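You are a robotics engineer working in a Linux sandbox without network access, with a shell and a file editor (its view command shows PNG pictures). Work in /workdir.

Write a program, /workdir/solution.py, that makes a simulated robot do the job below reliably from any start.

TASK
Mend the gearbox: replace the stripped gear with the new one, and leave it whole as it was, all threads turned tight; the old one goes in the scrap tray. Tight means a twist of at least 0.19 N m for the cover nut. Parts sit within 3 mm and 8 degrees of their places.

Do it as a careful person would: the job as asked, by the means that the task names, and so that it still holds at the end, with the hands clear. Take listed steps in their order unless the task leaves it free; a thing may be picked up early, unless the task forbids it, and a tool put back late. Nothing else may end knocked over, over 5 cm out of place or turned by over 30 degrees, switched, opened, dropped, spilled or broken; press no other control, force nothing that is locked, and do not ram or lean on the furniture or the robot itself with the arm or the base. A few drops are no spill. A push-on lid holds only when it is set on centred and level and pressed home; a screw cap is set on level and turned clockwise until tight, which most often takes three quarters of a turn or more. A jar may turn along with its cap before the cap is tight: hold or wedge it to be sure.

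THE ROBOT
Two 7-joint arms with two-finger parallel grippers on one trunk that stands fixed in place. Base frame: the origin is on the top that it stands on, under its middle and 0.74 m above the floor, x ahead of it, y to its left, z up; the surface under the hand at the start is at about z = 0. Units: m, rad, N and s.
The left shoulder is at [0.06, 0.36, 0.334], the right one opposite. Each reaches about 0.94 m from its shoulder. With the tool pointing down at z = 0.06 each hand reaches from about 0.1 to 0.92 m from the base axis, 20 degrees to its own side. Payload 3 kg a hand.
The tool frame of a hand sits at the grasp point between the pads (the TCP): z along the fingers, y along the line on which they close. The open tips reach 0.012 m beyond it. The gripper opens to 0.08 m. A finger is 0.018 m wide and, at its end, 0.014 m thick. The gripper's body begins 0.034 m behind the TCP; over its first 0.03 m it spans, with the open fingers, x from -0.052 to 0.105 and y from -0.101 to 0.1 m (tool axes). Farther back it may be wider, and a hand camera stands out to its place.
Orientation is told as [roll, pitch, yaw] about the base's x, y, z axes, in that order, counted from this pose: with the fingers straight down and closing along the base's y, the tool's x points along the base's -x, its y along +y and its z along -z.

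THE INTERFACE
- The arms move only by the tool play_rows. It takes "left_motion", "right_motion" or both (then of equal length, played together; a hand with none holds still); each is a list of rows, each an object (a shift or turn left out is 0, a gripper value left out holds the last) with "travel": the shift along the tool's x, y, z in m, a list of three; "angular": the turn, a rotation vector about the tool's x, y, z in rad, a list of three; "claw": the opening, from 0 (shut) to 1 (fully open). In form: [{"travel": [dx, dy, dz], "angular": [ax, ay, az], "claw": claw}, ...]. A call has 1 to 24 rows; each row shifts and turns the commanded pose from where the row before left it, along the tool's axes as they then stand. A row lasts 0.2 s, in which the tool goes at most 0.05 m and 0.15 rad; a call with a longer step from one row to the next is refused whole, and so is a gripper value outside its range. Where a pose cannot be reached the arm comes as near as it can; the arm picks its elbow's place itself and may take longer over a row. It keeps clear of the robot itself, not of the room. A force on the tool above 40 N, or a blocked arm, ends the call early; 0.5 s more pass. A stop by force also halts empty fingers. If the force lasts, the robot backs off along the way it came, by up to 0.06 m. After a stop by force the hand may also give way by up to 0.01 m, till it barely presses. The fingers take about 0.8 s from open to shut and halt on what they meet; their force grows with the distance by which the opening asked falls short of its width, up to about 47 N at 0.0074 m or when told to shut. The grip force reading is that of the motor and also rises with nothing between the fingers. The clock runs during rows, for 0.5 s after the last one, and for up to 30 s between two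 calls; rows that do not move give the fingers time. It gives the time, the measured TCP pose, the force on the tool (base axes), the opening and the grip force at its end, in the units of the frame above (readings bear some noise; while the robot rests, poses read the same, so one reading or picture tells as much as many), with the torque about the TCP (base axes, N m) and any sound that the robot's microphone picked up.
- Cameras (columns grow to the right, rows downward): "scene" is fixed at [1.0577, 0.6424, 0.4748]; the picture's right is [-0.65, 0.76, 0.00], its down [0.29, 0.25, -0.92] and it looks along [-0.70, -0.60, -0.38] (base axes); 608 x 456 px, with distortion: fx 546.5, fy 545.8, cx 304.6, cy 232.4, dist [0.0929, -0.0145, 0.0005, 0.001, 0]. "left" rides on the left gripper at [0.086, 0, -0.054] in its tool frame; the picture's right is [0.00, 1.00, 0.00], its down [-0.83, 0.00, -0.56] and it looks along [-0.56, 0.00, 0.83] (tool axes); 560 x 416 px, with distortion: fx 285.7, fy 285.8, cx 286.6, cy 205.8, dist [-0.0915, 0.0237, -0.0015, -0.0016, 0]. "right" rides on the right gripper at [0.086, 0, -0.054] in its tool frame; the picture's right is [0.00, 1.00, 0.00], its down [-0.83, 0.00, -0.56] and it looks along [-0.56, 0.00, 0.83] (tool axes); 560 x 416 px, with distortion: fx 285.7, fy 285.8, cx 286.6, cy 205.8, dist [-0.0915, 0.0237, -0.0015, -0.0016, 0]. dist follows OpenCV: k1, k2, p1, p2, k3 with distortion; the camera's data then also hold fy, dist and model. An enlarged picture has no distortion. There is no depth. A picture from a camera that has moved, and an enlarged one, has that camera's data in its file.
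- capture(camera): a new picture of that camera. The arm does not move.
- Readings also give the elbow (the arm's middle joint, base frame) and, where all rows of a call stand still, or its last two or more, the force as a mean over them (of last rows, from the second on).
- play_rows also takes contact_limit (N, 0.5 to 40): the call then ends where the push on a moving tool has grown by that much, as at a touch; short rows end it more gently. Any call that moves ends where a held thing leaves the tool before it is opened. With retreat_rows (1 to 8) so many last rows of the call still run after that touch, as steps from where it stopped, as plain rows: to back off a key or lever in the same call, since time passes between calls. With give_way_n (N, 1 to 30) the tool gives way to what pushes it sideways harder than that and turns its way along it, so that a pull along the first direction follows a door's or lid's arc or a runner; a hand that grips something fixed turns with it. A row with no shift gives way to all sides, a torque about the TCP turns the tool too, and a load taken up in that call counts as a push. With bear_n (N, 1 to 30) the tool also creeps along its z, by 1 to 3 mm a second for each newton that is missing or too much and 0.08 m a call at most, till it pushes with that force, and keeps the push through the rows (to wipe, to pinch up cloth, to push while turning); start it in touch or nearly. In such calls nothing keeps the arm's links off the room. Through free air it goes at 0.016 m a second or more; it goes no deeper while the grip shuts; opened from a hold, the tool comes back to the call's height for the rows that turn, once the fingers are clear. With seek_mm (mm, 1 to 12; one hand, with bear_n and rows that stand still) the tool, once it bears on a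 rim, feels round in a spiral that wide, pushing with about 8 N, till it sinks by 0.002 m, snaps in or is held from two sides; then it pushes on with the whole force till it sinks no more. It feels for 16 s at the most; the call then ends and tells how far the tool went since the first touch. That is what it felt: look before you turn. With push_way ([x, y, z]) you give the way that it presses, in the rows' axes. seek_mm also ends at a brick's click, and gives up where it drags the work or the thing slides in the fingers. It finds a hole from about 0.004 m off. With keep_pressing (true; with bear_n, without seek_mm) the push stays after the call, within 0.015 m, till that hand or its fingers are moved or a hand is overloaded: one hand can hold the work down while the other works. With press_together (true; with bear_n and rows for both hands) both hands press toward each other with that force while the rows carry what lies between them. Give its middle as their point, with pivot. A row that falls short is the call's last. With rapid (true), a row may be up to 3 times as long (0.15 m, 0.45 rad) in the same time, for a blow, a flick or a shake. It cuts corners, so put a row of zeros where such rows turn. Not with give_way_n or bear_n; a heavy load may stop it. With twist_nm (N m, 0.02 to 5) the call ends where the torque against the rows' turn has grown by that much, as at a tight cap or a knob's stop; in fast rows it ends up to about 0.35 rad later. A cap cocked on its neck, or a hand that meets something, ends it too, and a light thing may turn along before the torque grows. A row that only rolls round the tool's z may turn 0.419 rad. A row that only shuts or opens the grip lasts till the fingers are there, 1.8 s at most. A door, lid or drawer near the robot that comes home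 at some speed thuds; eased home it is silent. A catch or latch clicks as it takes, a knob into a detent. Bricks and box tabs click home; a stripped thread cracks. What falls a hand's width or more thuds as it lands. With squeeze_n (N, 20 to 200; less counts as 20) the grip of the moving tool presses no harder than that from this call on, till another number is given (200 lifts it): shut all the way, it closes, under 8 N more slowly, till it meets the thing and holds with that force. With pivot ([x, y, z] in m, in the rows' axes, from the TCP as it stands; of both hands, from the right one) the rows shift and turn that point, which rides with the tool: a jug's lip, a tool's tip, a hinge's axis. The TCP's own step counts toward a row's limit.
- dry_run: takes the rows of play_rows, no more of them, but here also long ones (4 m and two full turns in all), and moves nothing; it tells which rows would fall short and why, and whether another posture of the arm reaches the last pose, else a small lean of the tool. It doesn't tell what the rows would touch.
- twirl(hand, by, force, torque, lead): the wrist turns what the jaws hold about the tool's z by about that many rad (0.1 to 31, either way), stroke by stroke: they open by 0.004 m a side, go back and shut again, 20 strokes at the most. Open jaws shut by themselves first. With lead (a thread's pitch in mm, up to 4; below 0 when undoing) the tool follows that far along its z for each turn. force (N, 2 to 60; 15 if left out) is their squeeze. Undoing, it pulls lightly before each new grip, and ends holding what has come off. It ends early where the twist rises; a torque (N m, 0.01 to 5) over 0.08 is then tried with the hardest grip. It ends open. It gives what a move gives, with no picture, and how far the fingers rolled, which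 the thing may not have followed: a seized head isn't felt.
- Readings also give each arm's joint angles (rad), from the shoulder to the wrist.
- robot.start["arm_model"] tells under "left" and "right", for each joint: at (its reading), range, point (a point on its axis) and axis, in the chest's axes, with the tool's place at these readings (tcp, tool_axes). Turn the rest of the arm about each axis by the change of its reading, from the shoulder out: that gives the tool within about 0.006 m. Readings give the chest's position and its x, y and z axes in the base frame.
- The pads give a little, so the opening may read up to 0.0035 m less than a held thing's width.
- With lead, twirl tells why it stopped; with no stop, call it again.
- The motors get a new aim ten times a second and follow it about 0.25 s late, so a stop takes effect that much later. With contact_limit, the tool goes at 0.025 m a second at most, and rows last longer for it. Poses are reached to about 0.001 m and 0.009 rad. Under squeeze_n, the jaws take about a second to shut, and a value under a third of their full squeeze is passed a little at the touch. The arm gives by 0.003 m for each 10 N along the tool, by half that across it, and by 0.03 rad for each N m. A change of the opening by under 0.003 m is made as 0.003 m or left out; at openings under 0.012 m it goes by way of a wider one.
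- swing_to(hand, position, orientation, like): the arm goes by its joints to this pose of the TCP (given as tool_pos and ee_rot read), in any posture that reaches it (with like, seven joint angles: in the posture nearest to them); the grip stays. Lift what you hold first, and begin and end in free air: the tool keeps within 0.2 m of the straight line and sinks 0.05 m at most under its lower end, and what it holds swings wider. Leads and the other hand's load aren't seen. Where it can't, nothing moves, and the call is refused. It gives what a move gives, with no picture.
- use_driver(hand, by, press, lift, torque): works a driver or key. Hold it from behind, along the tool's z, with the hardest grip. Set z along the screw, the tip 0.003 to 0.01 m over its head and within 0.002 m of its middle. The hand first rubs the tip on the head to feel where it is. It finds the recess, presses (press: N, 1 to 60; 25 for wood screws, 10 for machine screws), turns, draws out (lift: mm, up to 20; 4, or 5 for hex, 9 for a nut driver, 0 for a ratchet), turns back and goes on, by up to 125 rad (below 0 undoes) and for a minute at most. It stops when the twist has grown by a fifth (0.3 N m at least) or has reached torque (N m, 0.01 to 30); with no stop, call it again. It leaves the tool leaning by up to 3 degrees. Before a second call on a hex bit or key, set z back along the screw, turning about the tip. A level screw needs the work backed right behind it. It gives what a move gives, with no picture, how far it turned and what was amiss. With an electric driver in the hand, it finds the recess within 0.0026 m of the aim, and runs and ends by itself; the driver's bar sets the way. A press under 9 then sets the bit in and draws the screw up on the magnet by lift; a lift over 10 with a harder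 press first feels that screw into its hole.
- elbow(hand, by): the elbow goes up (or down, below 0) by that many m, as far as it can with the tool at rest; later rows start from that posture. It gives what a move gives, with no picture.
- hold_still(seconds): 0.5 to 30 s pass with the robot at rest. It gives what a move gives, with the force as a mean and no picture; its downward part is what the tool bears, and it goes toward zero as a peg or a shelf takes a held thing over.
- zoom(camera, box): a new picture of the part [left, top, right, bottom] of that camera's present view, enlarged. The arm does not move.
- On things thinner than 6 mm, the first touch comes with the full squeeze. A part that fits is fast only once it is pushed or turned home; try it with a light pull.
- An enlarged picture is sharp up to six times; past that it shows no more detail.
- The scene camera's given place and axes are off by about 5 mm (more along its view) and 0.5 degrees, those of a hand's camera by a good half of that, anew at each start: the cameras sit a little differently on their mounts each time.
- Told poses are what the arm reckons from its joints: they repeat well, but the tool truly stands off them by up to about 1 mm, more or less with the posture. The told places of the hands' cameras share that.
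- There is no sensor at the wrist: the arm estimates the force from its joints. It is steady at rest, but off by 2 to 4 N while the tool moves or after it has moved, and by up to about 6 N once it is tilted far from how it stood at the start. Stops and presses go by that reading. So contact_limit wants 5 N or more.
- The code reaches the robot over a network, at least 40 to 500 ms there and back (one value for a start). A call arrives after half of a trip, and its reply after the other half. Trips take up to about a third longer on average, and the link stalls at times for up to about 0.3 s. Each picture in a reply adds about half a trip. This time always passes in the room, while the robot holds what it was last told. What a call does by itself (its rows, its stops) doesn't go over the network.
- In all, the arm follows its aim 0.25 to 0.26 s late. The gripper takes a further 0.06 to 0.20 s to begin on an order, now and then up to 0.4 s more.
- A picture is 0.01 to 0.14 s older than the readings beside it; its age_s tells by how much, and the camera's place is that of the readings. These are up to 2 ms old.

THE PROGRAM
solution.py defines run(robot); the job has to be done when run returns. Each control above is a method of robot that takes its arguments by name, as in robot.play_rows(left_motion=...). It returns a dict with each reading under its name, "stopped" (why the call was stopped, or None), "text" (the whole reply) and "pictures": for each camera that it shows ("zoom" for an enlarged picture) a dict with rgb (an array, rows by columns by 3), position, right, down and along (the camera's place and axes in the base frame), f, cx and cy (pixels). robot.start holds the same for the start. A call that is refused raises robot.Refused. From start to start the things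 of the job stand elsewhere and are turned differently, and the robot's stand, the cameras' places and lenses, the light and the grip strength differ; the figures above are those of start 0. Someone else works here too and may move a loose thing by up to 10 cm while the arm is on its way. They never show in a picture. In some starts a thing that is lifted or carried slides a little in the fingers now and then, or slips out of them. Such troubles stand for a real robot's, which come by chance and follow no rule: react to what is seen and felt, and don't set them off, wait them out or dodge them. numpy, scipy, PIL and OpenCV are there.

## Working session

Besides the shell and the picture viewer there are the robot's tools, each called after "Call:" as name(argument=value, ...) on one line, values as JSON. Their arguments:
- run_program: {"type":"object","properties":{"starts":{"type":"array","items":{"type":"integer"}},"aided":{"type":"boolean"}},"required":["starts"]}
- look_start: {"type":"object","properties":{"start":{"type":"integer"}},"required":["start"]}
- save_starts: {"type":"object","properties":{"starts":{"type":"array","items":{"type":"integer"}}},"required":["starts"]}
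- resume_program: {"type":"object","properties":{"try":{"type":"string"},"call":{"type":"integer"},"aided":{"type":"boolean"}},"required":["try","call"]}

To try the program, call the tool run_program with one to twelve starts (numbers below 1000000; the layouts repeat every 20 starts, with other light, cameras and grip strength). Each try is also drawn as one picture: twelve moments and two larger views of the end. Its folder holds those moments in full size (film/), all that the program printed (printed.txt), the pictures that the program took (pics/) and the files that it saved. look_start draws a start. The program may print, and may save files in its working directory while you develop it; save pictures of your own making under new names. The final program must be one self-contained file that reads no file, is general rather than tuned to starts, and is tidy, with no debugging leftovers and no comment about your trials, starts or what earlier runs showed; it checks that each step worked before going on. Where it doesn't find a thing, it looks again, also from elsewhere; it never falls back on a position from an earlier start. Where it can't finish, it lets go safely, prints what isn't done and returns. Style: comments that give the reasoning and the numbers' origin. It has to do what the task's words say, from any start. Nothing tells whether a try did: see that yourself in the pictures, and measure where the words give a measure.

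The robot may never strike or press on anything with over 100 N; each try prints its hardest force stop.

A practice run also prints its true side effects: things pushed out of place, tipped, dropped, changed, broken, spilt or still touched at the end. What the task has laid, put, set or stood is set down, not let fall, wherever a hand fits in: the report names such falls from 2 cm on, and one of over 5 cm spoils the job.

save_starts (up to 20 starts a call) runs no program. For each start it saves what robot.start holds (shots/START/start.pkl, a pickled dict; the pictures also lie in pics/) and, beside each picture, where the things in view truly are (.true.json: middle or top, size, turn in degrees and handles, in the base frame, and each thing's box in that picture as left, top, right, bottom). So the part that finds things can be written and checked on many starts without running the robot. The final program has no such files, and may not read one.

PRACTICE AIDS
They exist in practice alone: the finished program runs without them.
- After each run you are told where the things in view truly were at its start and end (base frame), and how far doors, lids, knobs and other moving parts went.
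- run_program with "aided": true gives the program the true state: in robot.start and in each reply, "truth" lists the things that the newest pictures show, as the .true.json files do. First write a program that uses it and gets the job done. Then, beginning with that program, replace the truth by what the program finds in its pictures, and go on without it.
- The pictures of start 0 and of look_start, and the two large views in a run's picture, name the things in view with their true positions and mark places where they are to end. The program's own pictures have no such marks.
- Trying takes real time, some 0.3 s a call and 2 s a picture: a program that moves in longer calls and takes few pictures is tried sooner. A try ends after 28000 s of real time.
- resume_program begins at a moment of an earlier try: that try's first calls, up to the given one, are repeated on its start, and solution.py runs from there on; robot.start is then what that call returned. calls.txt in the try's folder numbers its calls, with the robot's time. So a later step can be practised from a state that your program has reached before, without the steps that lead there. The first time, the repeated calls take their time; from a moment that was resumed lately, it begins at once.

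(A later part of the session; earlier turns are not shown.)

View /workdir/pics/b.png

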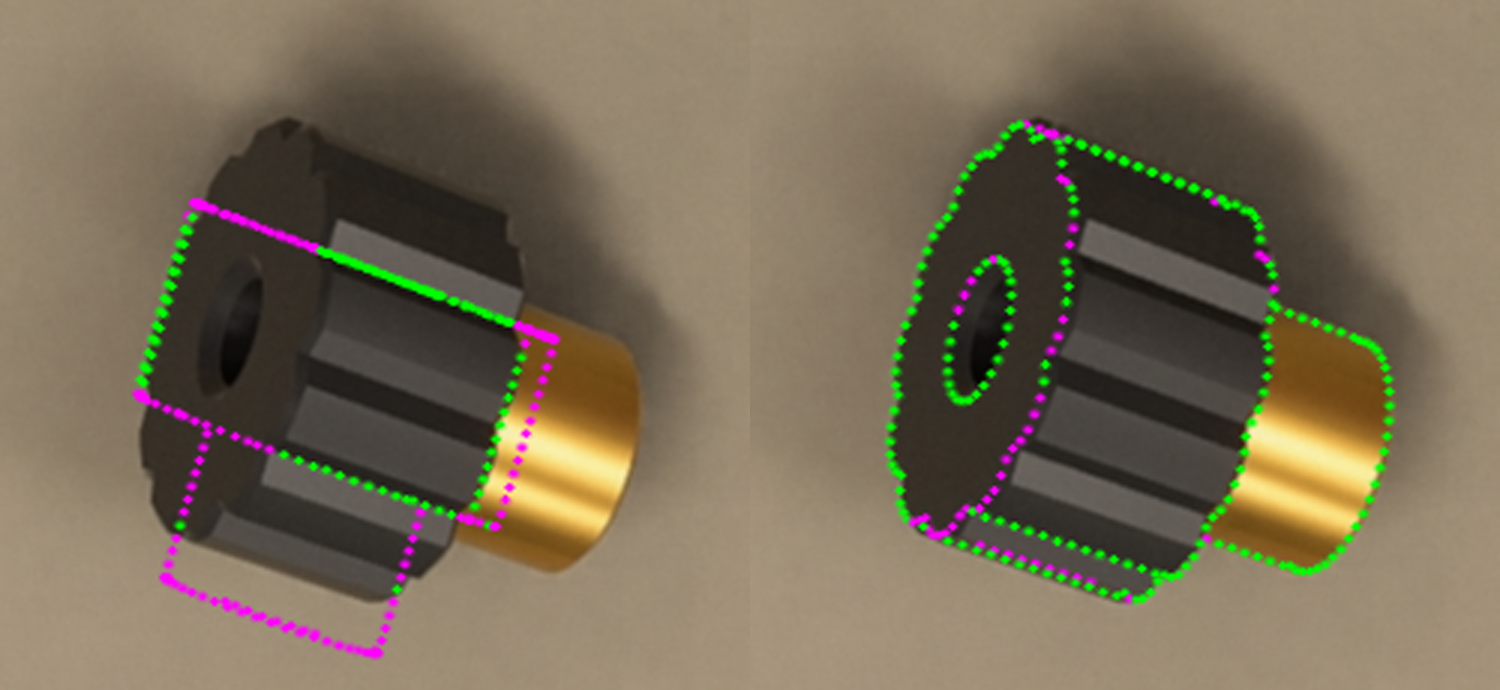

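```bash
cd /workdir; ls; wc -l src/*.py dev/*; cat src/10_geom.py src/20_shapes.py src/30_parts.py
```

```text
dev
pics
runs
shots
solution.py
src
start0
    76 src/10_geom.py
   105 src/20_shapes.py
   126 src/30_parts.py
   223 src/40_vision.py
   100 src/45_find.py
   207 src/50_arm.py
   547 src/60_job.py
     0 dev/D1.json
     0 dev/D2.json
     0 dev/D3.json
     0 dev/D4.json
    46 dev/ba.py
     6 dev/build.sh
    11 dev/c1.py
    19 dev/e1.py
    17 dev/e2.py
    20 dev/e3.py
    17 dev/e4.py
    50 dev/e5.py
    39 dev/e6.py
     8 dev/ed.py
    10 dev/exp1.py
    15 dev/g1.py
    29 dev/g2.py
    43 dev/g3.py
    37 dev/g4.py
    20 dev/g5.py
    63 dev/hook.py
    42 dev/lg.py
    85 dev/lib.py
     2 dev/mk.sh
    14 dev/mont.py
    13 dev/t1.py
    15 dev/t2.py
    18 dev/t3.py
    14 dev/t4.py
    19 dev/t5.py
    16 dev/t6.py
    11 dev/t7.py
    32 dev/t8.py
    25 dev/vis.py
  2140 total
import contextlib
import copy
import math

import cv2
import numpy as np
from scipy.optimize import least_squares
from scipy.spatial import KDTree
from scipy.spatial.transform import Rotation

MM = 0.001
UP = np.array([0.0, 0.0, 1.0])
TOOL_DOWN = np.diag([-1.0, 1.0, -1.0])      # the tool's axes at roll = pitch = yaw = 0


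# --------------------------------------------------------------------------------------
# Poses: 4 x 4 matrices, in metres
# --------------------------------------------------------------------------------------

def pose(p=(0, 0, 0), R=None):
    T = np.eye(4)
    T[:3, 3] = p
    if R is not None:
        T[:3, :3] = R
    return T


def spin(vector):
    return Rotation.from_rotvec(vector).as_matrix()


def about_z(angle):
    return spin([0, 0, angle])


def turn_vector(R):
    return Rotation.from_matrix(R).as_rotvec()


def inverse(T):
    return pose(-T[:3, :3].T @ T[:3, 3], T[:3, :3].T)


def carry(T, points):
    return np.asarray(points, float) @ T[:3, :3].T + T[:3, 3]


def shifted(T, by):
    return pose(T[:3, 3] + by, T[:3, :3])


def unit(v):
    return v / np.maximum(np.linalg.norm(v, axis=-1, keepdims=True), 1e-12)


def wrap(angle, period=2 * math.pi):
    return (angle + period / 2) % period - period / 2


def heading(T):
    return math.atan2(T[1, 0], T[0, 0])


def lean(T):
    """Angle between a part's axis and the vertical."""
    return math.acos(min(1.0, max(-1.0, T[2, 2])))


def shortest_turn(a, b):
    """The least rotation that takes the direction a to b."""
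    axis = np.cross(a, b)
    if np.linalg.norm(axis) < 1e-9 and a @ b < 0:
        return spin(math.pi * unit(np.cross(a, [0.6, 0.8, 0.0])))
    return spin(unit(axis) * math.atan2(np.linalg.norm(axis), a @ b))


# --------------------------------------------------------------------------------------
# Shapes: every part is a stack of upright prisms. Sizes are in mm.
# --------------------------------------------------------------------------------------

def circle(r, x=0.0, y=0.0):
    a = np.linspace(0, 2 * math.pi, 48, endpoint=False)
    return np.c_[x + r * np.cos(a), y + r * np.sin(a)]


def slab(length, width, corner, x=0.0, y=0.0):
    """Outline of a rectangle with rounded corners."""
    points = []
    for k, (sx, sy) in enumerate([(1, 1), (-1, 1), (-1, -1), (1, -1)]):
        a = (k + np.linspace(0, 1, 9)) * math.pi / 2
        points.append(np.c_[x + sx * (length / 2 - corner) + corner * np.cos(a),
                            y + sy * (width / 2 - corner) + corner * np.sin(a)])
    return np.vstack(points)


def cog(teeth, profile):
    """Outline of a toothed wheel, one tooth along x. profile: (radius, half width), root to tip."""
    flank = [(r, math.asin(half / r)) for r, half in profile]
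    tooth = [(r, -a) for r, a in flank] + flank[::-1]
    return np.array([(r * math.cos(a + 2 * math.pi * k / teeth), r * math.sin(a + 2 * math.pi * k / teeth))
                     for k in range(teeth) for r, a in tooth])


def along_outline(outline, spacing):
    """Evenly spaced points on a closed outline, and its direction at each."""
    sides = np.roll(outline, -1, axis=0) - outline
    lengths = np.linalg.norm(sides, axis=1)
    ends = np.cumsum(lengths)
    count = max(8, round(ends[-1] / spacing))
    s = (np.arange(count) + 0.5) * ends[-1] / count
    k = np.searchsorted(ends, s)
    way = unit(sides[k])
    return outline[k] + way * (s - ends[k] + lengths[k])[:, None], way


class Prism:
    """An outline drawn up from z0 to z1. rims: which of its rims ('t'op, 'b'ottom) and
    'u'pright flanks show as clean edges; holes: (outline, z) of openings in its faces,
    which one can see into if it is hollow."""
    CELL = 0.25 * MM

    def __init__(self, outline, z0, z1, spacing=2.0, rims="tbu", holes=(), hollow=False):
        self.outline, self.z0, self.z1 = outline * MM, z0 * MM, z1 * MM
        self.rims, self.holes = rims, holes
        self.low, self.high = self.outline.min(0) - MM, self.outline.max(0) + MM
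        self.filled = np.zeros(np.ceil((self.high - self.low) / self.CELL).astype(int)[::-1] + 1, np.uint8)
        walls = [outline] + [hole for hole, _ in holes if hollow]
        cv2.fillPoly(self.filled, [np.round((wall * MM - self.low) / self.CELL).astype(np.int32) for wall in walls], 1)
        # An edge point is tested for being hidden from a spot 0.5 mm outside the solid.
        edges = [np.zeros((0, 9))]
        loops = [(outline, z1, 1, 1)] * ("t" in rims) + [(outline, z0, -1, 1)] * ("b" in rims)
        loops += [(hole, z, 1 if z > z0 else -1, 0) for hole, z in holes]
        for loop, z, face, outer in loops:
            p, way = along_outline(loop, spacing if outer else min(spacing, 1.0))
            p, way = np.c_[p, np.full(len(p), z)], np.c_[way, np.zeros(len(p))]
            clear = np.cross(way, UP) * 0.5 * outer + UP * (0.3 if outer and face < 0 else 0.3 * face)
            clear[:, 2] += (z1 if face > 0 else z0) - z
            edges.append(np.c_[p * MM, way, (p + clear) * MM])
        self.edges = np.vstack(edges)
        self.heights = np.linspace(z0, z1, max(2, round((z1 - z0) / spacing)) + 2)[1:-1] * MM

    def edges_from(self, eye):
        """Rows of point, direction and test spot; the flanks' contours depend on the eye."""
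        if "u" not in self.rims:
            return self.edges
        sides = np.roll(self.outline, -1, axis=0) - self.outline
        outward = unit(np.c_[sides[:, 1], -sides[:, 0]])
        facing = ((eye[:2] - self.outline) * outward).sum(1) > 0
        before = np.roll(outward, 1, axis=0)
        convex = before[:, 0] * outward[:, 1] - before[:, 1] * outward[:, 0] > 0
        k = np.nonzero((facing != np.roll(facing, 1)) & convex)[0]
        p = np.c_[np.repeat(self.outline[k], len(self.heights), 0), np.tile(self.heights, len(k))]
        out = np.c_[np.repeat(unit(outward + before)[k], len(self.heights), 0), np.zeros(len(p))]
        return np.vstack([self.edges, np.c_[p, np.tile(UP, (len(p), 1)), p + out * 0.5 * MM]])

    def hides(self, spots, eye):
        """Which of the sight lines from the spots to the eye pass through the prism."""
        ray = eye - spots
        ray[np.abs(ray) < 1e-9] = 1e-9
        a, b = (np.r_[self.low, self.z0] - spots) / ray, (np.r_[self.high, self.z1] - spots) / ray
        enter, leave = np.maximum(np.minimum(a, b).max(1), 0), np.minimum(np.maximum(a, b).min(1), 1)
        hidden = np.zeros(len(spots), bool)
        k = np.nonzero(enter < leave)[0]
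        t = enter[k, None] + (leave - enter)[k, None] * np.linspace(0.02, 0.98, 14)
        cells = np.round((spots[k, None, :2] + t[..., None] * ray[k, None, :2] - self.low) / self.CELL).astype(int)
        hidden[k] = self.filled[cells[..., 1], cells[..., 0]].any(1)
        return hidden


class Body:
    """A shape (a list of prisms) at a pose."""

    def __init__(self, shape, T):
        self.shape, self.T = shape, T

    def hides(self, spots, eye):
        back = inverse(self.T)
        spots, eye = carry(back, spots), carry(back, eye)
        return np.any([prism.hides(spots, eye) for prism in self.shape], axis=0)


# --------------------------------------------------------------------------------------
# The kit. Sizes come from close-up pictures of it. The frame's x points to the motor's end.
# --------------------------------------------------------------------------------------

TABLE, BOARD = 0.0, 11 * MM                 # heights of the mat and of the kit's board on it
STUDS = (-74.1, 74.1)                       # places along the frame
OUTPUT_SHAFT, MIDDLE_SHAFT, MOTOR_SHAFT = -27.0, 9.35, 44.0
PINION_TEETH = 10
PINION = cog(PINION_TEETH, [(7.74, 1.45), (9.4, 1.29), (10.4, 1.06), (11.67, 0.45)])
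MIDDLE_WHEEL = cog(24, [(21.66, 1.45), (23.4, 1.37), (24.5, 1.08), (25.72, 0.41)])
OUTPUT_WHEEL = cog(26, [(23.61, 1.38), (25.4, 1.29), (26.5, 1.03), (27.67, 0.40)])
KNOB = cog(12, [(11.45, 2.9), (12.05, 2.1), (12.45, 1.0)])

FRAME = [Prism(slab(200, 100, 10), 0, 10, 3), Prism(slab(168.3, 64.5, 1), 44.9, 46.4, 3),
         Prism(circle(6, MIDDLE_SHAFT), 46.4, 49.3, 1.5, "tu"), Prism(circle(6, OUTPUT_SHAFT), 46.4, 58.5, 1.5, "tu"),
         Prism(circle(2.95, MIDDLE_SHAFT), 49.3, 88, 1.5, "u"), Prism(circle(2.95, OUTPUT_SHAFT), 58.5, 88, 1.5, "u"),
         Prism(circle(11, MOTOR_SHAFT), 49, 57.5, rims="")]
for stud in STUDS:
    FRAME += [Prism(slab(15.5, 43.6, 2, stud), 10, 44.9, 3, "u"), Prism(slab(20, 43.9, 2, stud), 46.4, 82.7, 3, "tu"),
              Prism(slab(16, 39.9, 0.1, stud), 82.7, 84.7, 3, "t"), Prism(circle(3, stud), 84.7, 98, 1.5, "u")]
COVER = [Prism(slab(168, 43.8, 5), 0, 5, 2, "tb", [(circle(4.45, x), z) for x in STUDS for z in (0, 5)]
               + [(circle(4.3, x), 0) for x in (OUTPUT_SHAFT, MIDDLE_SHAFT)]),
         Prism(slab(59.5, 22.2, 8, -8.6), 5, 18.3, 3, "tu", [(circle(3.15, x), 18) for x in (OUTPUT_SHAFT, MIDDLE_SHAFT)])]
NUT = [Prism(circle(7.35), 0, 10.8, 1, "bu", [(circle(4), 0)]), Prism(KNOB, 10.8, 23.8, 1, "tbu", [(circle(4.3), 23.8)])]
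MIDDLE_GEAR = [Prism(MIDDLE_WHEEL, 0, 7.6, 1, "tbu", [(circle(4), 0)]), Prism(circle(11), 7.6, 18, rims=""),
               Prism(circle(7.15), 18, 33.4, 1, "tu", [(circle(3.3), 33.4)])]
OUTPUT_GEAR = [Prism(OUTPUT_WHEEL, 0, 7.7, 1, "tbu", [(circle(4), 0)]), Prism(circle(10.5), 7.7, 23.9, 1, "tu", [(circle(3.35), 23.9)])]
TRAY = [Prism(slab(120, 100, 1), 0, 26.3, 3, "tbu", [(slab(112, 92, 0.3), 26.3)], hollow=True)]
MOTOR_PINION = [Prism(PINION, 49, 57.5, 0.8, "t")]
MIDDLE_PINION = [Prism(PINION, 7.6, 18, 0.8, "t")]

# Seats: where the foot of each part sits in the frame.
NUT_SEATS = [pose([x * MM, 0, 91 * MM]) for x in STUDS]
COVER_SEAT = pose([0, 0, 85 * MM])
OUTPUT_SEAT = pose([OUTPUT_SHAFT * MM, 0, 59.5 * MM])
MIDDLE_SEAT = pose([MIDDLE_SHAFT * MM, 0, 50 * MM])


def plain(prism, x=0.0, z=0.0):
    """The prism with its teeth or lobes evened out, as it looks from afar; moved by x and z."""
    outline, radii = prism.outline / MM, np.linalg.norm(prism.outline, axis=1) / MM
    if radii.min() > 0.8 * radii.max() and len(radii) > 60:
        outline = circle(radii.mean())
    return Prism(outline + [x, 0], prism.z0 / MM + z, prism.z1 / MM + z, 3, prism.rims,
                 [(hole + [x, 0], height + z) for hole, height in prism.holes])


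# Colours, as the shares of red, green and blue.
GREY, RED, BLUE = (0.333, 0.333, 0.333), (0.6, 0.235, 0.165), (0.17, 0.32, 0.51)
BROWN, YELLOW = (0.47, 0.325, 0.205), (0.47, 0.39, 0.14)


def leaning(*degrees):
    """Orientations of a round part whose axis leans by these angles, to any side."""
    return [about_z(side) @ spin([0, math.radians(d), 0]) for d in degrees
            for side in np.linspace(0, 2 * math.pi, 1 + round(16 * math.sin(math.radians(d)) ** 0.6), endpoint=False)]


def turned(span, step, roll=0.0):
    return [about_z(math.radians(a)) @ spin([roll, 0, 0]) for a in np.arange(0, span, step)]


class Part(Body):
    """A thing of the job. teeth: how often it repeats round its axis; rests: the ways in which
    it may lie; grip: where the TCP takes it; width: how wide it is there; coloured: the least
    share of its picture that has its colour; enough: the least match that counts as seeing it."""

    def __init__(self, name, shape, colour, rests, teeth=0, grip=(0, 0, 0), width=0.0, coloured=0.25, enough=0.5):
        super().__init__(shape, None)
        self.name, self.colour, self.rests, self.teeth = name, np.array(colour), rests, teeth
        self.grip, self.width, self.coloured, self.enough = np.array(grip) * MM, width * MM, coloured, enough
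        self.corners = np.vstack([np.c_[ring, np.full(len(ring), z)] for p in shape
                                  for ring in [along_outline(p.outline, 4 * MM)[0]] for z in (p.z0, p.z1)])
        self.middle = np.array([0, 0, self.corners[:, 2].max() / 2])
        self.radius = np.linalg.norm(self.corners - self.middle, axis=1).max()

    def centre(self):
        return carry(self.T, self.middle)


# The TCP's height on each part leaves 2 mm or more between the fingertips and what is below
# them. Upside down, a gear leans on its hub at the angle given here.
def nut(name):
    return Part(name, NUT, GREY, leaning(0, 90, 180), 12, (0, 0, 19), 24.6)


def middle_gear(name, colour, teeth_left=1.0):
    return Part(name, MIDDLE_GEAR, colour, leaning(0, 18, 126), 24, (0, 0, 32.5), 14.0, enough=0.5 * teeth_left)


def output_gear():
    return Part("output gear", OUTPUT_GEAR, BLUE, leaning(0, 18, 136, 180), 26, (0, 0, 22.5), 20.5)


def cover():
    # It is held by its boss, over its centre of mass, so that it hangs level.
    return Part("cover", COVER, GREY, turned(360, 5) + turned(180, 5, math.pi), 0, (-4, 0, 20), 21.9, enough=0.45)


# Many of the frame's edges are red on red, so less of it is borne out than of the small parts.
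def frame():
    return Part("frame", FRAME, RED, [], enough=0.4)


def gearbox(fitted):
    """The frame and the (part, seat) pairs in it, as one thing."""
    shape = FRAME + [plain(prism, seat[0, 3] / MM, seat[2, 3] / MM) for part, seat in fitted for prism in part.shape]
    # From above, the cover and the base plate leave only strips of the red frame in sight.
    return Part("gearbox", shape, RED, turned(360, 5), coloured=0.03, enough=0.4)


def tray():
    return Part("scrap tray", TRAY, YELLOW, turned(180, 5))


def hand_shape(opening):
    """The fingers and the gripper's body, as prisms along the tool's x (see HAND_AXES)."""
    w = opening / MM / 2
    finger = np.array([(-2.5, 13), (15, 13), (17, -8), (42, -36), (42, -45), (8, -45), (8, -22), (-2.5, -11)])
    return [Prism((finger + [w, 0]) * [side, 1], -11, 11, rims="") for side in (1, -1)] \
        + [Prism(slab(202, 37, 1, 0, -51.5), -52, 31, rims="")]


HAND_AXES = pose(R=[[0, 0, 1], [1, 0, 0], [0, 1, 0]])
```

```bash
cd /workdir; cat src/40_vision.py src/45_find.py
```

```text
# --------------------------------------------------------------------------------------
# Seeing: the edges of a shape are drawn onto the edges in the pictures
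# --------------------------------------------------------------------------------------

# The hand camera in the tool frame as the maker gives it (columns: right, down, along).
MOUNT = pose([0.086, 0, -0.054], np.array([[0, 1, 0], [-0.8269, 0, -0.5623], [-0.5623, 0, 0.8269]]).T)
MOUNT[:3, :3] = spin(turn_vector(MOUNT[:3, :3]))


class View:
    """A picture freed of distortion. T is the camera's pose in the base frame."""

    def __init__(self, picture):
        self.T = pose(picture["position"], spin(turn_vector(
            np.array([picture["right"], picture["down"], picture["along"]]).T)))
        self.f = np.array([picture["f"], picture.get("fy", picture["f"])])
        self.centre = np.array([picture["cx"], picture["cy"]])
        self.tool = self.T @ inverse(MOUNT)
        self.masks = []                         # the hand, which only hides things
        self.cast = np.ones(3)                  # how the camera renders grey
        rgb = np.ascontiguousarray(picture["rgb"])
        valid = (rgb.max(2) > 0).astype(np.uint8) * 255           # an enlargement may have a black margin
        valid = cv2.morphologyEx(valid, cv2.MORPH_CLOSE, np.ones((1, 151), np.uint8)) \
            & cv2.morphologyEx(valid, cv2.MORPH_CLOSE, np.ones((151, 1), np.uint8))
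        if picture.get("dist") is not None:
            K = np.array([[self.f[0], 0, self.centre[0]], [0, self.f[1], self.centre[1]], [0, 0, 1]])
            maps = cv2.initUndistortRectifyMap(K, np.array(picture["dist"], float), None, K,
                                               rgb.shape[1::-1], cv2.CV_32FC1)
            rgb, valid = cv2.remap(rgb, *maps, cv2.INTER_CUBIC), cv2.remap(valid, *maps, cv2.INTER_LINEAR)
        self.take(rgb, valid)

    def take(self, rgb, valid):
        self.rgb, self.size = rgb, np.array(rgb.shape[1::-1])
        self.valid = cv2.erode(valid, np.ones((7, 7), np.uint8), borderValue=0) == 255
        # The square root evens out the contrast between lit parts and those in the hand's shadow.
        self.tone = cv2.GaussianBlur(np.sqrt(rgb.astype(np.float32) + 6), (0, 0), 0.9)

    def shrunk(self, by):
        """The same view with fewer pixels."""
        small, size = copy.copy(self), np.round(self.size * min(by, 1)).astype(int)
        small.f, small.centre = self.f * size / self.size, (self.centre + 0.5) * size / self.size - 0.5
        small.take(*(cv2.resize(image, tuple(size), interpolation=cv2.INTER_AREA)
                     for image in (self.rgb, self.valid.astype(np.uint8) * 255)))
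        return small

    def colours(self):
        return cv2.GaussianBlur(self.rgb, (0, 0), 1) / self.cast

    def pixel(self, points):
        q = carry(inverse(self.T), points)
        return q[..., :2] / np.maximum(q[..., 2:], 1e-3) * self.f + self.centre

    def scale(self, point):
        """Pixels to the metre at a point."""
        return self.f[0] / max(carry(inverse(self.T), point)[2], 0.02)

    def at_height(self, point, z):
        """Where the sight line through a point meets the height z."""
        ray = point - self.T[:3, 3]
        return self.T[:3, 3] + ray * (z - self.T[2, 3]) / min(ray[2], -1e-3)

    def shows(self, points, bodies=()):
        """Which points lie in the picture, hidden neither by the hand nor by these bodies."""
        k = np.round(np.clip(self.pixel(points), 0, self.size - 1)).astype(int)
        seen = self.valid[k[:, 1], k[:, 0]] & (carry(inverse(self.T), points)[:, 2] > 0.02)
        for body in [*bodies, *self.masks]:
            k = np.nonzero(seen)[0]
            seen[k] = ~body.hides(points[k], self.T[:3, 3])
        return seen

    def sample(self, image, points, bodies=()):
        """The image's pixels at those of the points that the view shows."""
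        column, row = np.round(self.pixel(points[self.shows(points, bodies)])).astype(int).T
        return image[row, column]

    def edges(self, body, others=()):
        """The edge points of a body that this view can see, and their directions (base frame)."""
        eye = carry(inverse(body.T), self.T[:3, 3])
        rows = np.vstack([prism.edges_from(eye) for prism in body.shape])
        rows = rows[self.shows(carry(body.T, rows[:, 6:]), [body, *others])]
        return carry(body.T, rows[:, :3]), rows[:, 3:6] @ body.T[:3, :3].T

    def across(self, points, ways):
        """Pixels of edge points, and the directions across the edges there."""
        px = self.pixel(points)
        way = unit(self.pixel(points + ways * 1e-4) - px)
        return px, np.c_[-way[:, 1], way[:, 0]]

    def nearest_edges(self, px, normals, reach):
        """For each pixel: how far along its normal the likeliest edge lies, and how clear that is (0 to 1)."""
        steps = np.arange(-math.ceil(reach) - 2, math.ceil(reach) + 2.1, 0.5)
        line = px[:, None] + steps[:, None] * normals[:, None]
        side = np.c_[normals[:, 1], -normals[:, 0]][:, None]
        a, b, c = (cv2.remap(self.tone, (line + k * side).astype(np.float32), None, cv2.INTER_LINEAR,
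                             borderMode=cv2.BORDER_REPLICATE) for k in (-1, 0, 1))
        profile = (a + b + c) / 3
        slope = np.linalg.norm(profile[:, 2:] - profile[:, :-2], axis=2)
        slant = np.linalg.norm(c - a, axis=2)[:, 1:-1] / 2          # an edge that runs another way
        left, middle, right = slope[:, :-2], slope[:, 1:-1], slope[:, 2:]
        steps = steps[2:-2]
        # Grain alone gives slopes of about 0.1 in these units.
        clear = middle ** 2 / (middle ** 2 + 0.25 ** 2) * (middle > 1.3 * slant[:, 1:-1])
        merit = clear * middle ** 0.3 * np.exp(-(steps / reach) ** 2) * ((middle >= left) & (middle > right))
        k, rows = merit.argmax(1), np.arange(len(px))
        low, peak, high = left[rows, k], middle[rows, k], right[rows, k]
        offset = steps[k] + 0.25 * np.clip((high - low) / np.maximum(2 * peak - low - high, 1e-6), -1, 1)
        return offset, clear[rows, k] * (merit[rows, k] > 0)


CLEAR = 0.6                         # a match that leaves no doubt
FREE = np.eye(6)                    # shifts along x, y, z, then turns about them
FLAT = FREE[:, [0, 1, 5]]           # a thing that stands on a level surface of known height
LEVEL = FREE[:, [0, 1, 2, 5]]
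SPIN = FREE[:, [5]]


def pixel_rates(view, points, normals):
    """Pixels along each normal for a metre's shift of its point (base axes)."""
    q = carry(inverse(view.T), points)
    n = normals * view.f
    return np.c_[n, -(n * q[:, :2]).sum(1) / q[:, 2]] / q[:, 2:] @ view.T[:3, :3].T


def twisted(T, step):
    return pose(T[:3, 3] + step[:3], spin(step[3:]) @ T[:3, :3])


def edge_gaps(view, points, ways, reach):
    """Pixels and normals of edge points, their gaps (px) to the edges seen within reach (m),
    and weights that drop the strays."""
    px, normals = view.across(points, ways)
    reach = min(max(reach * view.scale(points.mean(0)), 1.5), 30)
    gap, clear = view.nearest_edges(px, normals, reach)
    return px, normals, gap, clear / (1 + (gap / (0.45 * reach)) ** 2) ** 2


def agreement(view, points, ways):
    """Per edge point: whether the picture has an edge within 0.35 mm (1 px at least), from 0 to 1."""
    near = max(0.35 * MM * view.scale(points.mean(0)), 1.0)
    gap, clear = view.nearest_edges(*view.across(points, ways), 2 * near)
    return clear * np.exp(-0.5 * (gap / near) ** 2)


def match(views, body, others=()):
    """The share of the body's visible edges that the pictures bear out, in the direction where it is
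    least: some straight line in the room mustn't pass for a part. A true pose gives 0.6 to 0.85,
    a wrong one seldom over 0.4; a body that is nearly all hidden gives little."""
    borne_out, expected = np.zeros((2, 2)), 1e-6 * np.eye(2)
    for view in views:
        points, ways = view.edges(body, others)
        if len(points):
            normals = view.across(points, ways)[1]
            borne_out += normals.T @ (normals * agreement(view, points, ways)[:, None])
            expected += normals.T @ normals
    visible = np.trace(expected) / sum(len(prism.edges) for prism in body.shape)
    return float(np.linalg.eigvals(np.linalg.solve(expected, borne_out)).real.min() * min(visible / 0.2, 1))


def fit(views, body, freedom=FREE, reach=2 * MM, others=()):
    """Moves the body, within its freedom, till its edges lie on those in the views.
    The search narrows from reach to half a millimetre. Returns the match."""
    for width in np.geomspace(reach, 0.5 * MM, 4):
        seen = [(v, carry(inverse(body.T), p), w @ body.T[:3, :3])
                for v in views for p, w in [v.edges(body, others)] if len(p) > 8]
        for _ in range(3 if seen else 0):
            # A weak pull towards no change (1 px for 3 mm or 0.1 rad) tames what the edges leave open.
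            H, g = np.diag([1 / (3 * MM)] * 3 + [10] * 3) ** 2, np.zeros(6)
            for view, own, ways in seen:
                points = carry(body.T, own)
                _, normals, gap, weight = edge_gaps(view, points, ways @ body.T[:3, :3].T, width)
                rate = pixel_rates(view, points, normals)
                J = np.c_[rate, np.cross(points - body.T[:3, 3], rate)]
                H, g = H + J.T @ (J * weight[:, None]), g + J.T @ (gap * weight)
            body.T = twisted(body.T, freedom @ np.linalg.solve(freedom.T @ H @ freedom, freedom.T @ g))
    return match(views, body, others)


def refine(views, part, T, freedom, reach, others, shakes=16):
    """The part's best match near T, and its pose. Teeth and lobes are tried in four phases,
    and a fit that is not clearly right is shaken, since it may have caught on the wrong edges."""
    best, dice = (-1.0, T), np.random.default_rng(0)
    phases = 4 if part.teeth else 1
    for k in range(phases + shakes):
        start = T
        if k >= phases:
            if best[0] > 0.66:
                break
            shake = freedom @ freedom.T @ dice.normal(0, [reach] * 3 + [1.5 * reach / part.radius] * 3)
            start = twisted(best[1], shake - np.r_[np.cross(shake[3:], best[1][:3, :3] @ part.middle), 0, 0, 0])
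        body = Body(part.shape, start @ pose(R=about_z(k % 4 * math.pi / 2 / part.teeth if part.teeth else 0.0)))
        score = fit(views, body, freedom, reach, others)
        if score > best[0]:
            best = score, body.T
    return best


def calibrate(views, poses, body):
    """The camera's true mount, from views of one body that stands level at a known height.
    poses are the body's poses as fitted in each view alone. Sets the views' and the body's pose."""
    height, x = body.T[2, 3], np.r_[np.zeros(6), body.T[:2, 3], heading(body.T)]
    for reach in (1.0 * MM, 0.7 * MM, 0.5 * MM):
        sightings = []
        for view, T in zip(views, poses):
            points, ways = view.edges(Body(body.shape, T))
            px, normals, gap, weight = edge_gaps(view, points, ways, reach)
            # The points of a view share the error of the arm's pose, so together they count as six of 0.2 mm.
            weight = np.sqrt(6 * weight / (weight.sum() + 1)) / (0.2 * MM * view.scale(T[:3, 3]))
            sightings.append((view, carry(inverse(T), points), px + gap[:, None] * normals, normals, weight))

        def misfit(x):
            body.T = pose([x[6], x[7], height], about_z(x[8]))
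            for view in views:
                view.T = view.tool @ twisted(MOUNT, x[:6])
            gaps = [((view.pixel(carry(body.T, own)) - px) * normals).sum(1) * weight
                    for view, own, px, normals, weight in sightings]
            return np.concatenate(gaps + [x[:3] / (3 * MM), x[3:6] / 0.005])    # how far mounts are said to be off

        x = least_squares(misfit, x, x_scale=MM).x
        misfit(x)
        poses = [body.T] * len(views)
    return twisted(MOUNT, x[:6])


# --------------------------------------------------------------------------------------
# Finding: colour says where to look, the edges say whether the part is there
# --------------------------------------------------------------------------------------

CELL = 3 * MM
BENCH = np.stack(np.meshgrid(np.arange(0.05, 1.0, CELL), np.arange(-0.14, 0.55, CELL), indexing="ij"), -1)


def likeness(rgb, colour):
    """How near each pixel comes to a colour, from 0 to 1. Strong colours vary more than grey does,
    and the hue of a dark pixel is mostly grain and stray light."""
    total = (rgb + 1.0).sum(-1)
    spread = (0.035 + 0.25 * np.linalg.norm(colour - GREY)) ** 2 + (5 / total) ** 2
    return np.exp(-(((rgb + 1.0) / total[..., None] - colour) ** 2).sum(-1) / spread)


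def on_bench(view, image, height, others):
    """An image laid out on the level BENCH grid at that height; 0 where the view doesn't show the grid."""
    points = np.dstack([BENCH, np.full(BENCH.shape[:2], height)])
    laid = cv2.remap(image.astype(np.float32), view.pixel(points).astype(np.float32), None, cv2.INTER_LINEAR)
    return laid * view.shows(points.reshape(-1, 3), others).reshape(laid.shape)


def colour_spots(view, part, height, others, count):
    """The places at that height that stand out most in the part's colour."""
    found = on_bench(view, likeness(view.colours(), part.colour), height, others)
    size = min(part.radius, 0.05) / CELL
    peaks = cv2.GaussianBlur(found, (0, 0), 0.5 * size) - cv2.GaussianBlur(found, (0, 0), 1.5 * size)
    spots = []
    while len(spots) < count and peaks.max() > 0.02:
        best = BENCH.reshape(-1, 2)[peaks.argmax()]
        spots.append(np.r_[best, height])
        peaks[np.linalg.norm(BENCH - best, axis=2) < 1.3 * size * CELL] = 0
    return spots


def edge_ways(view, blur):
    """Per pixel, the doubled angle of the edges within about blur (px), as a vector of length 0 to 1.
    Clutter of all directions cancels out in it, and a row of teeth looks the same in any phase."""
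    slope = (cv2.Sobel(view.tone, cv2.CV_32F, 1, 0) + 1j * cv2.Sobel(view.tone, cv2.CV_32F, 0, 1)) / 8
    ways = (slope ** 2).sum(2) / ((np.abs(slope) ** 2).sum(2) + 0.2 ** 2) * view.valid
    return cv2.GaussianBlur(np.dstack([ways.real, ways.imag]).astype(np.float32), (0, 0), blur)


def slide(view, ways, body, span, others):
    """Shifts the body, level and by up to span, to where its edges run like the picture's.
    Returns how well they do there."""
    points, directions = view.edges(body, others)
    if len(points) < 20:
        return 0.0
    normals = view.across(points, directions)[1]
    steps = np.linspace(-span, span, 2 * math.ceil(min(span / MM, 14)) + 1)
    shifts = np.stack(np.meshgrid(steps, steps, 0.0), -1).reshape(-1, 3)
    q = (carry(inverse(view.T), points) + (shifts @ view.T[:3, :3])[:, None]).astype(np.float32)
    px = q[..., :2] / q[..., 2:] * view.f.astype(np.float32) + view.centre.astype(np.float32)
    merit = (cv2.remap(ways, px, None, cv2.INTER_LINEAR).view(np.complex64)[..., 0]
             @ (normals[:, 0] - 1j * normals[:, 1]) ** 2).real
    body.T = shifted(body.T, shifts[merit.argmax()])
    return merit.max() / (len(points) + 0.25 * sum(len(prism.edges) for prism in body.shape))


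def has_colour(view, part, T):
    """Whether the picture has enough of the part's colour where the part would be at T."""
    within = np.zeros(view.valid.shape, np.uint8)
    cv2.fillConvexPoly(within, cv2.convexHull(view.pixel(carry(T, part.corners)).clip(-2000, 2000).astype(np.int32)), 1)
    alike = likeness(view.colours()[(within > 0) & view.valid], part.colour) > 0.3
    return alike.sum() > part.coloured * len(alike)


def find(view, part, spot, floor, others, rests=None):
    """Tries every way in which the part may rest on that floor near the spot.
    Returns the best match and its pose."""
    # The ways are tried in steps, so the larger the part, the coarser the picture has to be.
    grain = 0.4 * MM + part.radius / 100
    coarse = view.shrunk(1 / (view.scale(spot) * grain))
    ways, tries = edge_ways(coarse, 1.5 * grain * coarse.scale(spot)), []
    for R in part.rests if rests is None else rests:
        height = floor - ((part.corners - part.middle) @ R.T)[:, 2].min()
        body = Body(part.shape, pose(view.at_height(spot, height) - R @ part.middle, R))
        tries.append((slide(coarse, ways, body, 0.45 * part.radius + 6 * MM, others), body))
    # What is hidden changes as a body slides, so the best ones slide once more.
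    tries = [(slide(coarse, ways, body, 0.15 * part.radius, others), body)
             for _, body in sorted(tries, key=lambda t: -t[0])[:12]]
    found = [refine([coarse], part, body.T, FREE, 4 * grain, others, shakes=0)
             for _, body in sorted(tries, key=lambda t: -t[0])[:6]]
    found = [refine([view], part, T, FREE, 2 * MM, others, shakes=0) for _, T in sorted(found, key=lambda f: -f[0])[:3]]
    score, T = refine([view], part, max(found, key=lambda f: f[0])[1], FREE, 2 * MM, others)
    in_sight = view.shows(carry(T, part.corners), others).mean()
    return score * min(in_sight / 0.6, 1) * has_colour(view, part, T), T


def tooth_phase(views, shape, T, others):
    """The match and pose of a pinion that stands at T and is turned by an unknown angle."""
    tries = []
    for angle in np.linspace(0, 2 * math.pi / PINION_TEETH, 6, endpoint=False):
        body = Body(shape, T @ pose(R=about_z(angle)))
        tries.append((fit(views, body, SPIN, 1.2 * MM, others), body.T))
    return max(tries, key=lambda t: t[0])
```

```bash
cd /workdir; cat src/50_arm.py
```

```text
# --------------------------------------------------------------------------------------
# The arms
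# --------------------------------------------------------------------------------------

class Trouble(Exception):
    """The job can't go on."""


class Slipped(Exception):
    """The part has left the fingers."""


# From the arm's model: the left shoulder, and the last joint's range (-3.65 to 2.08) less 0.2.
SHOULDER = np.array([0.06, 0.36, 0.334])
WRIST_LOW, WRIST_HIGH = -3.45, 1.88
CARRY = 0.165           # TCP height at which the longest held part clears the studs by 2 cm
SQUEEZE = 40            # N; holds every part, and all of them are rigid
TOUCH = 6               # N; just over what the force reading drifts by in a move
SLOW, CREEP = 0.02, 2 * MM      # steps of a row; at CREEP the late stop adds only some 8 N to a touch


def facing(T):
    """The bearing of a tool pose from the left shoulder."""
    return math.atan2(T[1, 3] - SHOULDER[1], T[0, 3] - SHOULDER[0])


def tool_down(p, yaw):
    return pose(p, about_z(yaw) @ TOOL_DOWN)


def with_wrist(p, angle):
    """The tool straight down at p, with the last joint at that angle."""
    return tool_down(p, facing(pose(p)) + angle)


def wrist_angle(T):
    """What the last joint reads with the tool at T, pointing more or less down."""
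    middle = (WRIST_LOW + WRIST_HIGH) / 2
    yaw = heading(pose(R=shortest_turn(T[:3, 2], -UP) @ T[:3, :3] @ TOOL_DOWN))
    return middle + wrap(yaw - facing(T) - middle)


def in_reach(T):
    """The wrist lies 0.207 m behind the TCP and 0.088 m off the tool's axis; the elbow's
    range lets it be 0.20 to 0.72 m from the shoulder."""
    out = T[:3, 3] - 0.207 * T[:3, 2] - SHOULDER
    return 0.22 < np.linalg.norm(out - 0.088 * unit(out - out @ T[:3, 2] * T[:3, 2])) < 0.705


def eased(T):
    """T, leant towards or away from the shoulder by as little as brings it into reach."""
    across = about_z(facing(T))[:, 1]
    for degrees in sorted(range(-36, 37, 2), key=abs):
        leant = pose(T[:3, 3], spin(across * math.radians(degrees)) @ T[:3, :3])
        if in_reach(leant):
            return leant
    raise Trouble("a place is out of the arm's reach")


def clearance(T, opening, points):
    """The least distance from the hand at T to these points. The hand is taken as boxes in mm:
    fingertip, knuckle, body and what lies behind it, alike on both sides of y."""
    w = opening / MM / 2
    low = np.array([(-10, w - 2, -10), (-12, w, -34), (-52, -101, -64), (-70, -105, -250)]) * MM
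    high = np.array([(10, w + 17, 12), (12, w + 42, -10), (105, 101, -34), (115, 105, -64)]) * MM
    q = carry(inverse(T), points)
    q[:, 1] = np.abs(q[:, 1])
    gaps = np.linalg.norm(np.maximum(np.maximum(low[:, None] - q, q - high[:, None]), 0), axis=2)
    corners = np.array([(x, y, h[2]) for l, h in zip(low, high) for x in (l[0], h[0]) for y in (-h[1], h[1])])
    heights = carry(T, corners)[:, 2]
    # The fingertips may come down close to the board, where a part is low.
    return min(gaps.min(), heights[4:].min() - BOARD, heights[:4].min() - TABLE + 6 * MM)


class Arm:
    """One arm with its gripper and camera. at is the measured pose of the TCP, aim the commanded one."""

    def __init__(self, robot, side):
        self.robot, self.side = robot, side
        self.held, self.in_hand = None, None        # the part in the fingers, and its pose in the tool frame
        self.mount, self.cast = MOUNT, np.ones(3)
        self.lens = robot.start["pictures"][side]
        self.read(robot.start)
        self.aim = self.at

    def read(self, reply):
        readings = {name: reply[f"{self.side}_{name}"] for name in
                    ("tool_pos", "ee_rot", "force", "wrist_torque", "gripper_width", "joint angles")}
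        self.at = pose(readings["tool_pos"], Rotation.from_euler("xyz", readings["ee_rot"]).as_matrix() @ TOOL_DOWN)
        self.load = np.array([readings["force"][2], readings["wrist_torque"][2]])
        self.opening, self.wrist = readings["gripper_width"], readings["joint angles"][6]
        if self.held:
            self.held.T = self.at @ self.in_hand

    def play(self, rows, **options):
        """Plays the rows. Returns whether they were stopped."""
        stopped = False
        while rows and not stopped:
            reply = self.robot.play_rows(**{f"{self.side}_motion": rows[:24]}, **options)
            self.read(reply)
            rows, stopped = rows[24:], bool(reply["stopped"])
        if stopped:
            # The next rows count from where the tool got to. Fingers that have lost a part shut meanwhile.
            self.read(self.robot.play_rows(**{f"{self.side}_motion": [{}] * 3}))
            self.aim = self.at
        if self.held and self.opening < 5 * MM:
            self.held = None
            raise Slipped
        return stopped

    def row(self, goal):
        """One row from the aim to the goal. Shifts count in whole tenths of a millimetre,
        so the aim keeps track of the rounding and the next row makes up for it."""
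        step = inverse(self.aim) @ goal
        travel, angular = step[:3, 3].round(4), turn_vector(step[:3, :3]).round(3)
        self.aim = self.aim @ pose(travel, spin(angular))
        return {"travel": travel.tolist(), "angular": angular.tolist()}

    def rows_to(self, goal, step):
        """Rows along a straight line to the goal. The wrist turns the way that its range allows."""
        start = self.aim
        swing = turn_vector(shortest_turn(start[:3, 2], goal[:3, 2]))
        roll = heading(inverse(pose(R=spin(swing) @ start[:3, :3])) @ goal)
        expected = wrist_angle(start) + facing(start) - wrist_angle(goal) - facing(goal)
        roll = expected + wrap(roll - expected)
        shift = goal[:3, 3] - start[:3, 3]
        count = max(1, math.ceil(np.linalg.norm(shift) / step), math.ceil(math.hypot(*swing, roll) / 0.14))
        return [self.row(pose(start[:3, 3] + s * shift, spin(s * swing) @ start[:3, :3] @ about_z(s * roll)))
                for s in np.linspace(0, 1, count + 1)[1:]]

    def go(self, *goals, step=0.035, opening=None):
        """Moves through free air by way of the goals, and checks that the tool has arrived."""
        for _ in range(3):
            # Still rows keep the corners square, and let the arm settle before its pose is read.
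            rows = [row for goal in goals for row in self.rows_to(goal, step) + [{}]] + [{}]
            if opening is not None and not self.held:
                rows[0]["claw"] = min(opening / 0.08, 1.0)
            if self.play(rows):
                raise Trouble("the arm has met something on its way")
            off = inverse(self.aim) @ self.at
            if np.linalg.norm(off[:3, 3]) < 2 * MM and np.linalg.norm(turn_vector(off[:3, :3])) < 0.03:
                # Each move ends some 0.3 mm off at random, so only half of what is seen counts as drift.
                self.aim = self.aim @ pose(off[:3, 3] / 2, spin(turn_vector(off[:3, :3]) / 2))
                return
            self.aim, goals = self.at, goals[-1:]
        raise Trouble("the arm can't get to a place")

    def travel(self, goal, opening=None):
        """Goes up, across above everything on the bench, and down to the goal."""
        if np.linalg.norm((goal - self.aim)[:2, 3]) < 0.015 and abs(wrist_angle(goal) - wrist_angle(self.aim)) < 0.3:
            return self.go(goal, opening=opening)
        over = [eased(shifted(T, UP * (CARRY - T[2, 3]))) for T in (self.aim, goal) if T[2, 3] < CARRY - 3 * MM]
        self.go(*over, goal, opening=opening)

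    def feel(self, goal, step=CREEP, limit=TOUCH):
        """Moves towards the goal till the tool touches something. Returns whether it did."""
        return self.play(self.rows_to(goal, step) + [{}], contact_limit=limit)

    def seek(self):
        """Feels round on a rim for the hole in it, and sinks in."""
        self.play([{}] * 5, bear_n=8, seek_mm=4)
        self.aim = self.at

    def roll(self, angle, sink=0.0, rate=0.4, about=(0, 0, 0), **options):
        """Turns the tool about its own axis, or about one beside that, at rate (rad a row)
        while it advances by sink. Returns whether it was stopped."""
        axis, shares = self.aim @ pose(about), np.linspace(0, 1, math.ceil(abs(angle) / rate) + 1)[1:]
        goals = [axis @ pose([0, 0, s * sink], about_z(s * angle)) @ inverse(pose(about)) for s in shares]
        return self.play([self.row(goal) for goal in goals], **options)

    def shut(self, squeeze=SQUEEZE):
        self.play([{"claw": 0.0}], squeeze_n=squeeze)

    def open(self, opening):
        self.held = None
        self.play([{"claw": min(opening / 0.08, 1.0)}])

    def hold(self, part):
        self.held, self.in_hand = part, inverse(self.at) @ part.T

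    def unload(self, opening):
        """Opens the fingers. Returns the upward force and the twist that they bore till then.
        These readings have a zero that shifts with each move of the arm, but not with the fingers'."""
        loaded = self.load
        self.open(opening)
        return loaded - self.load

    def look(self, points=None):
        """A view from the hand's camera, enlarged round these points if there are any."""
        size, box = np.array(self.lens["rgb"].shape[1::-1]), None
        if points is not None:
            q = carry(inverse(self.at @ self.mount), points)
            ray = (q[:, :2] / np.maximum(q[:, 2:], 0.02)).clip(-1.2, 1.2)
            ray *= 1 + self.lens["dist"][0] * (ray ** 2).sum(1, keepdims=True)
            px = (ray * self.lens["f"] + [self.lens["cx"], self.lens["cy"]]).clip(0, size)
            share = max(1.15 * (np.ptp(px, axis=0) / size).max(), 1 / 6)     # past six times there is no more detail
            corner = ((px.min(0) + px.max(0) - share * size) / 2).clip(0, size * (1 - share))
            box = np.r_[corner, corner + share * size].astype(int).tolist() if share < 0.9 else None
        reply = self.robot.zoom(camera=self.side, box=box) if box else self.robot.capture(camera=self.side)
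        view = View(reply["pictures"]["zoom" if box else self.side])
        # The picture's axes give the tool's turn more finely than the readings do.
        view.tool = pose(self.at[:3, 3], view.tool[:3, :3])
        view.T, view.cast = view.tool @ self.mount, self.cast
        view.masks = [Body(hand_shape(self.opening), view.tool @ HAND_AXES)]
        return view
```

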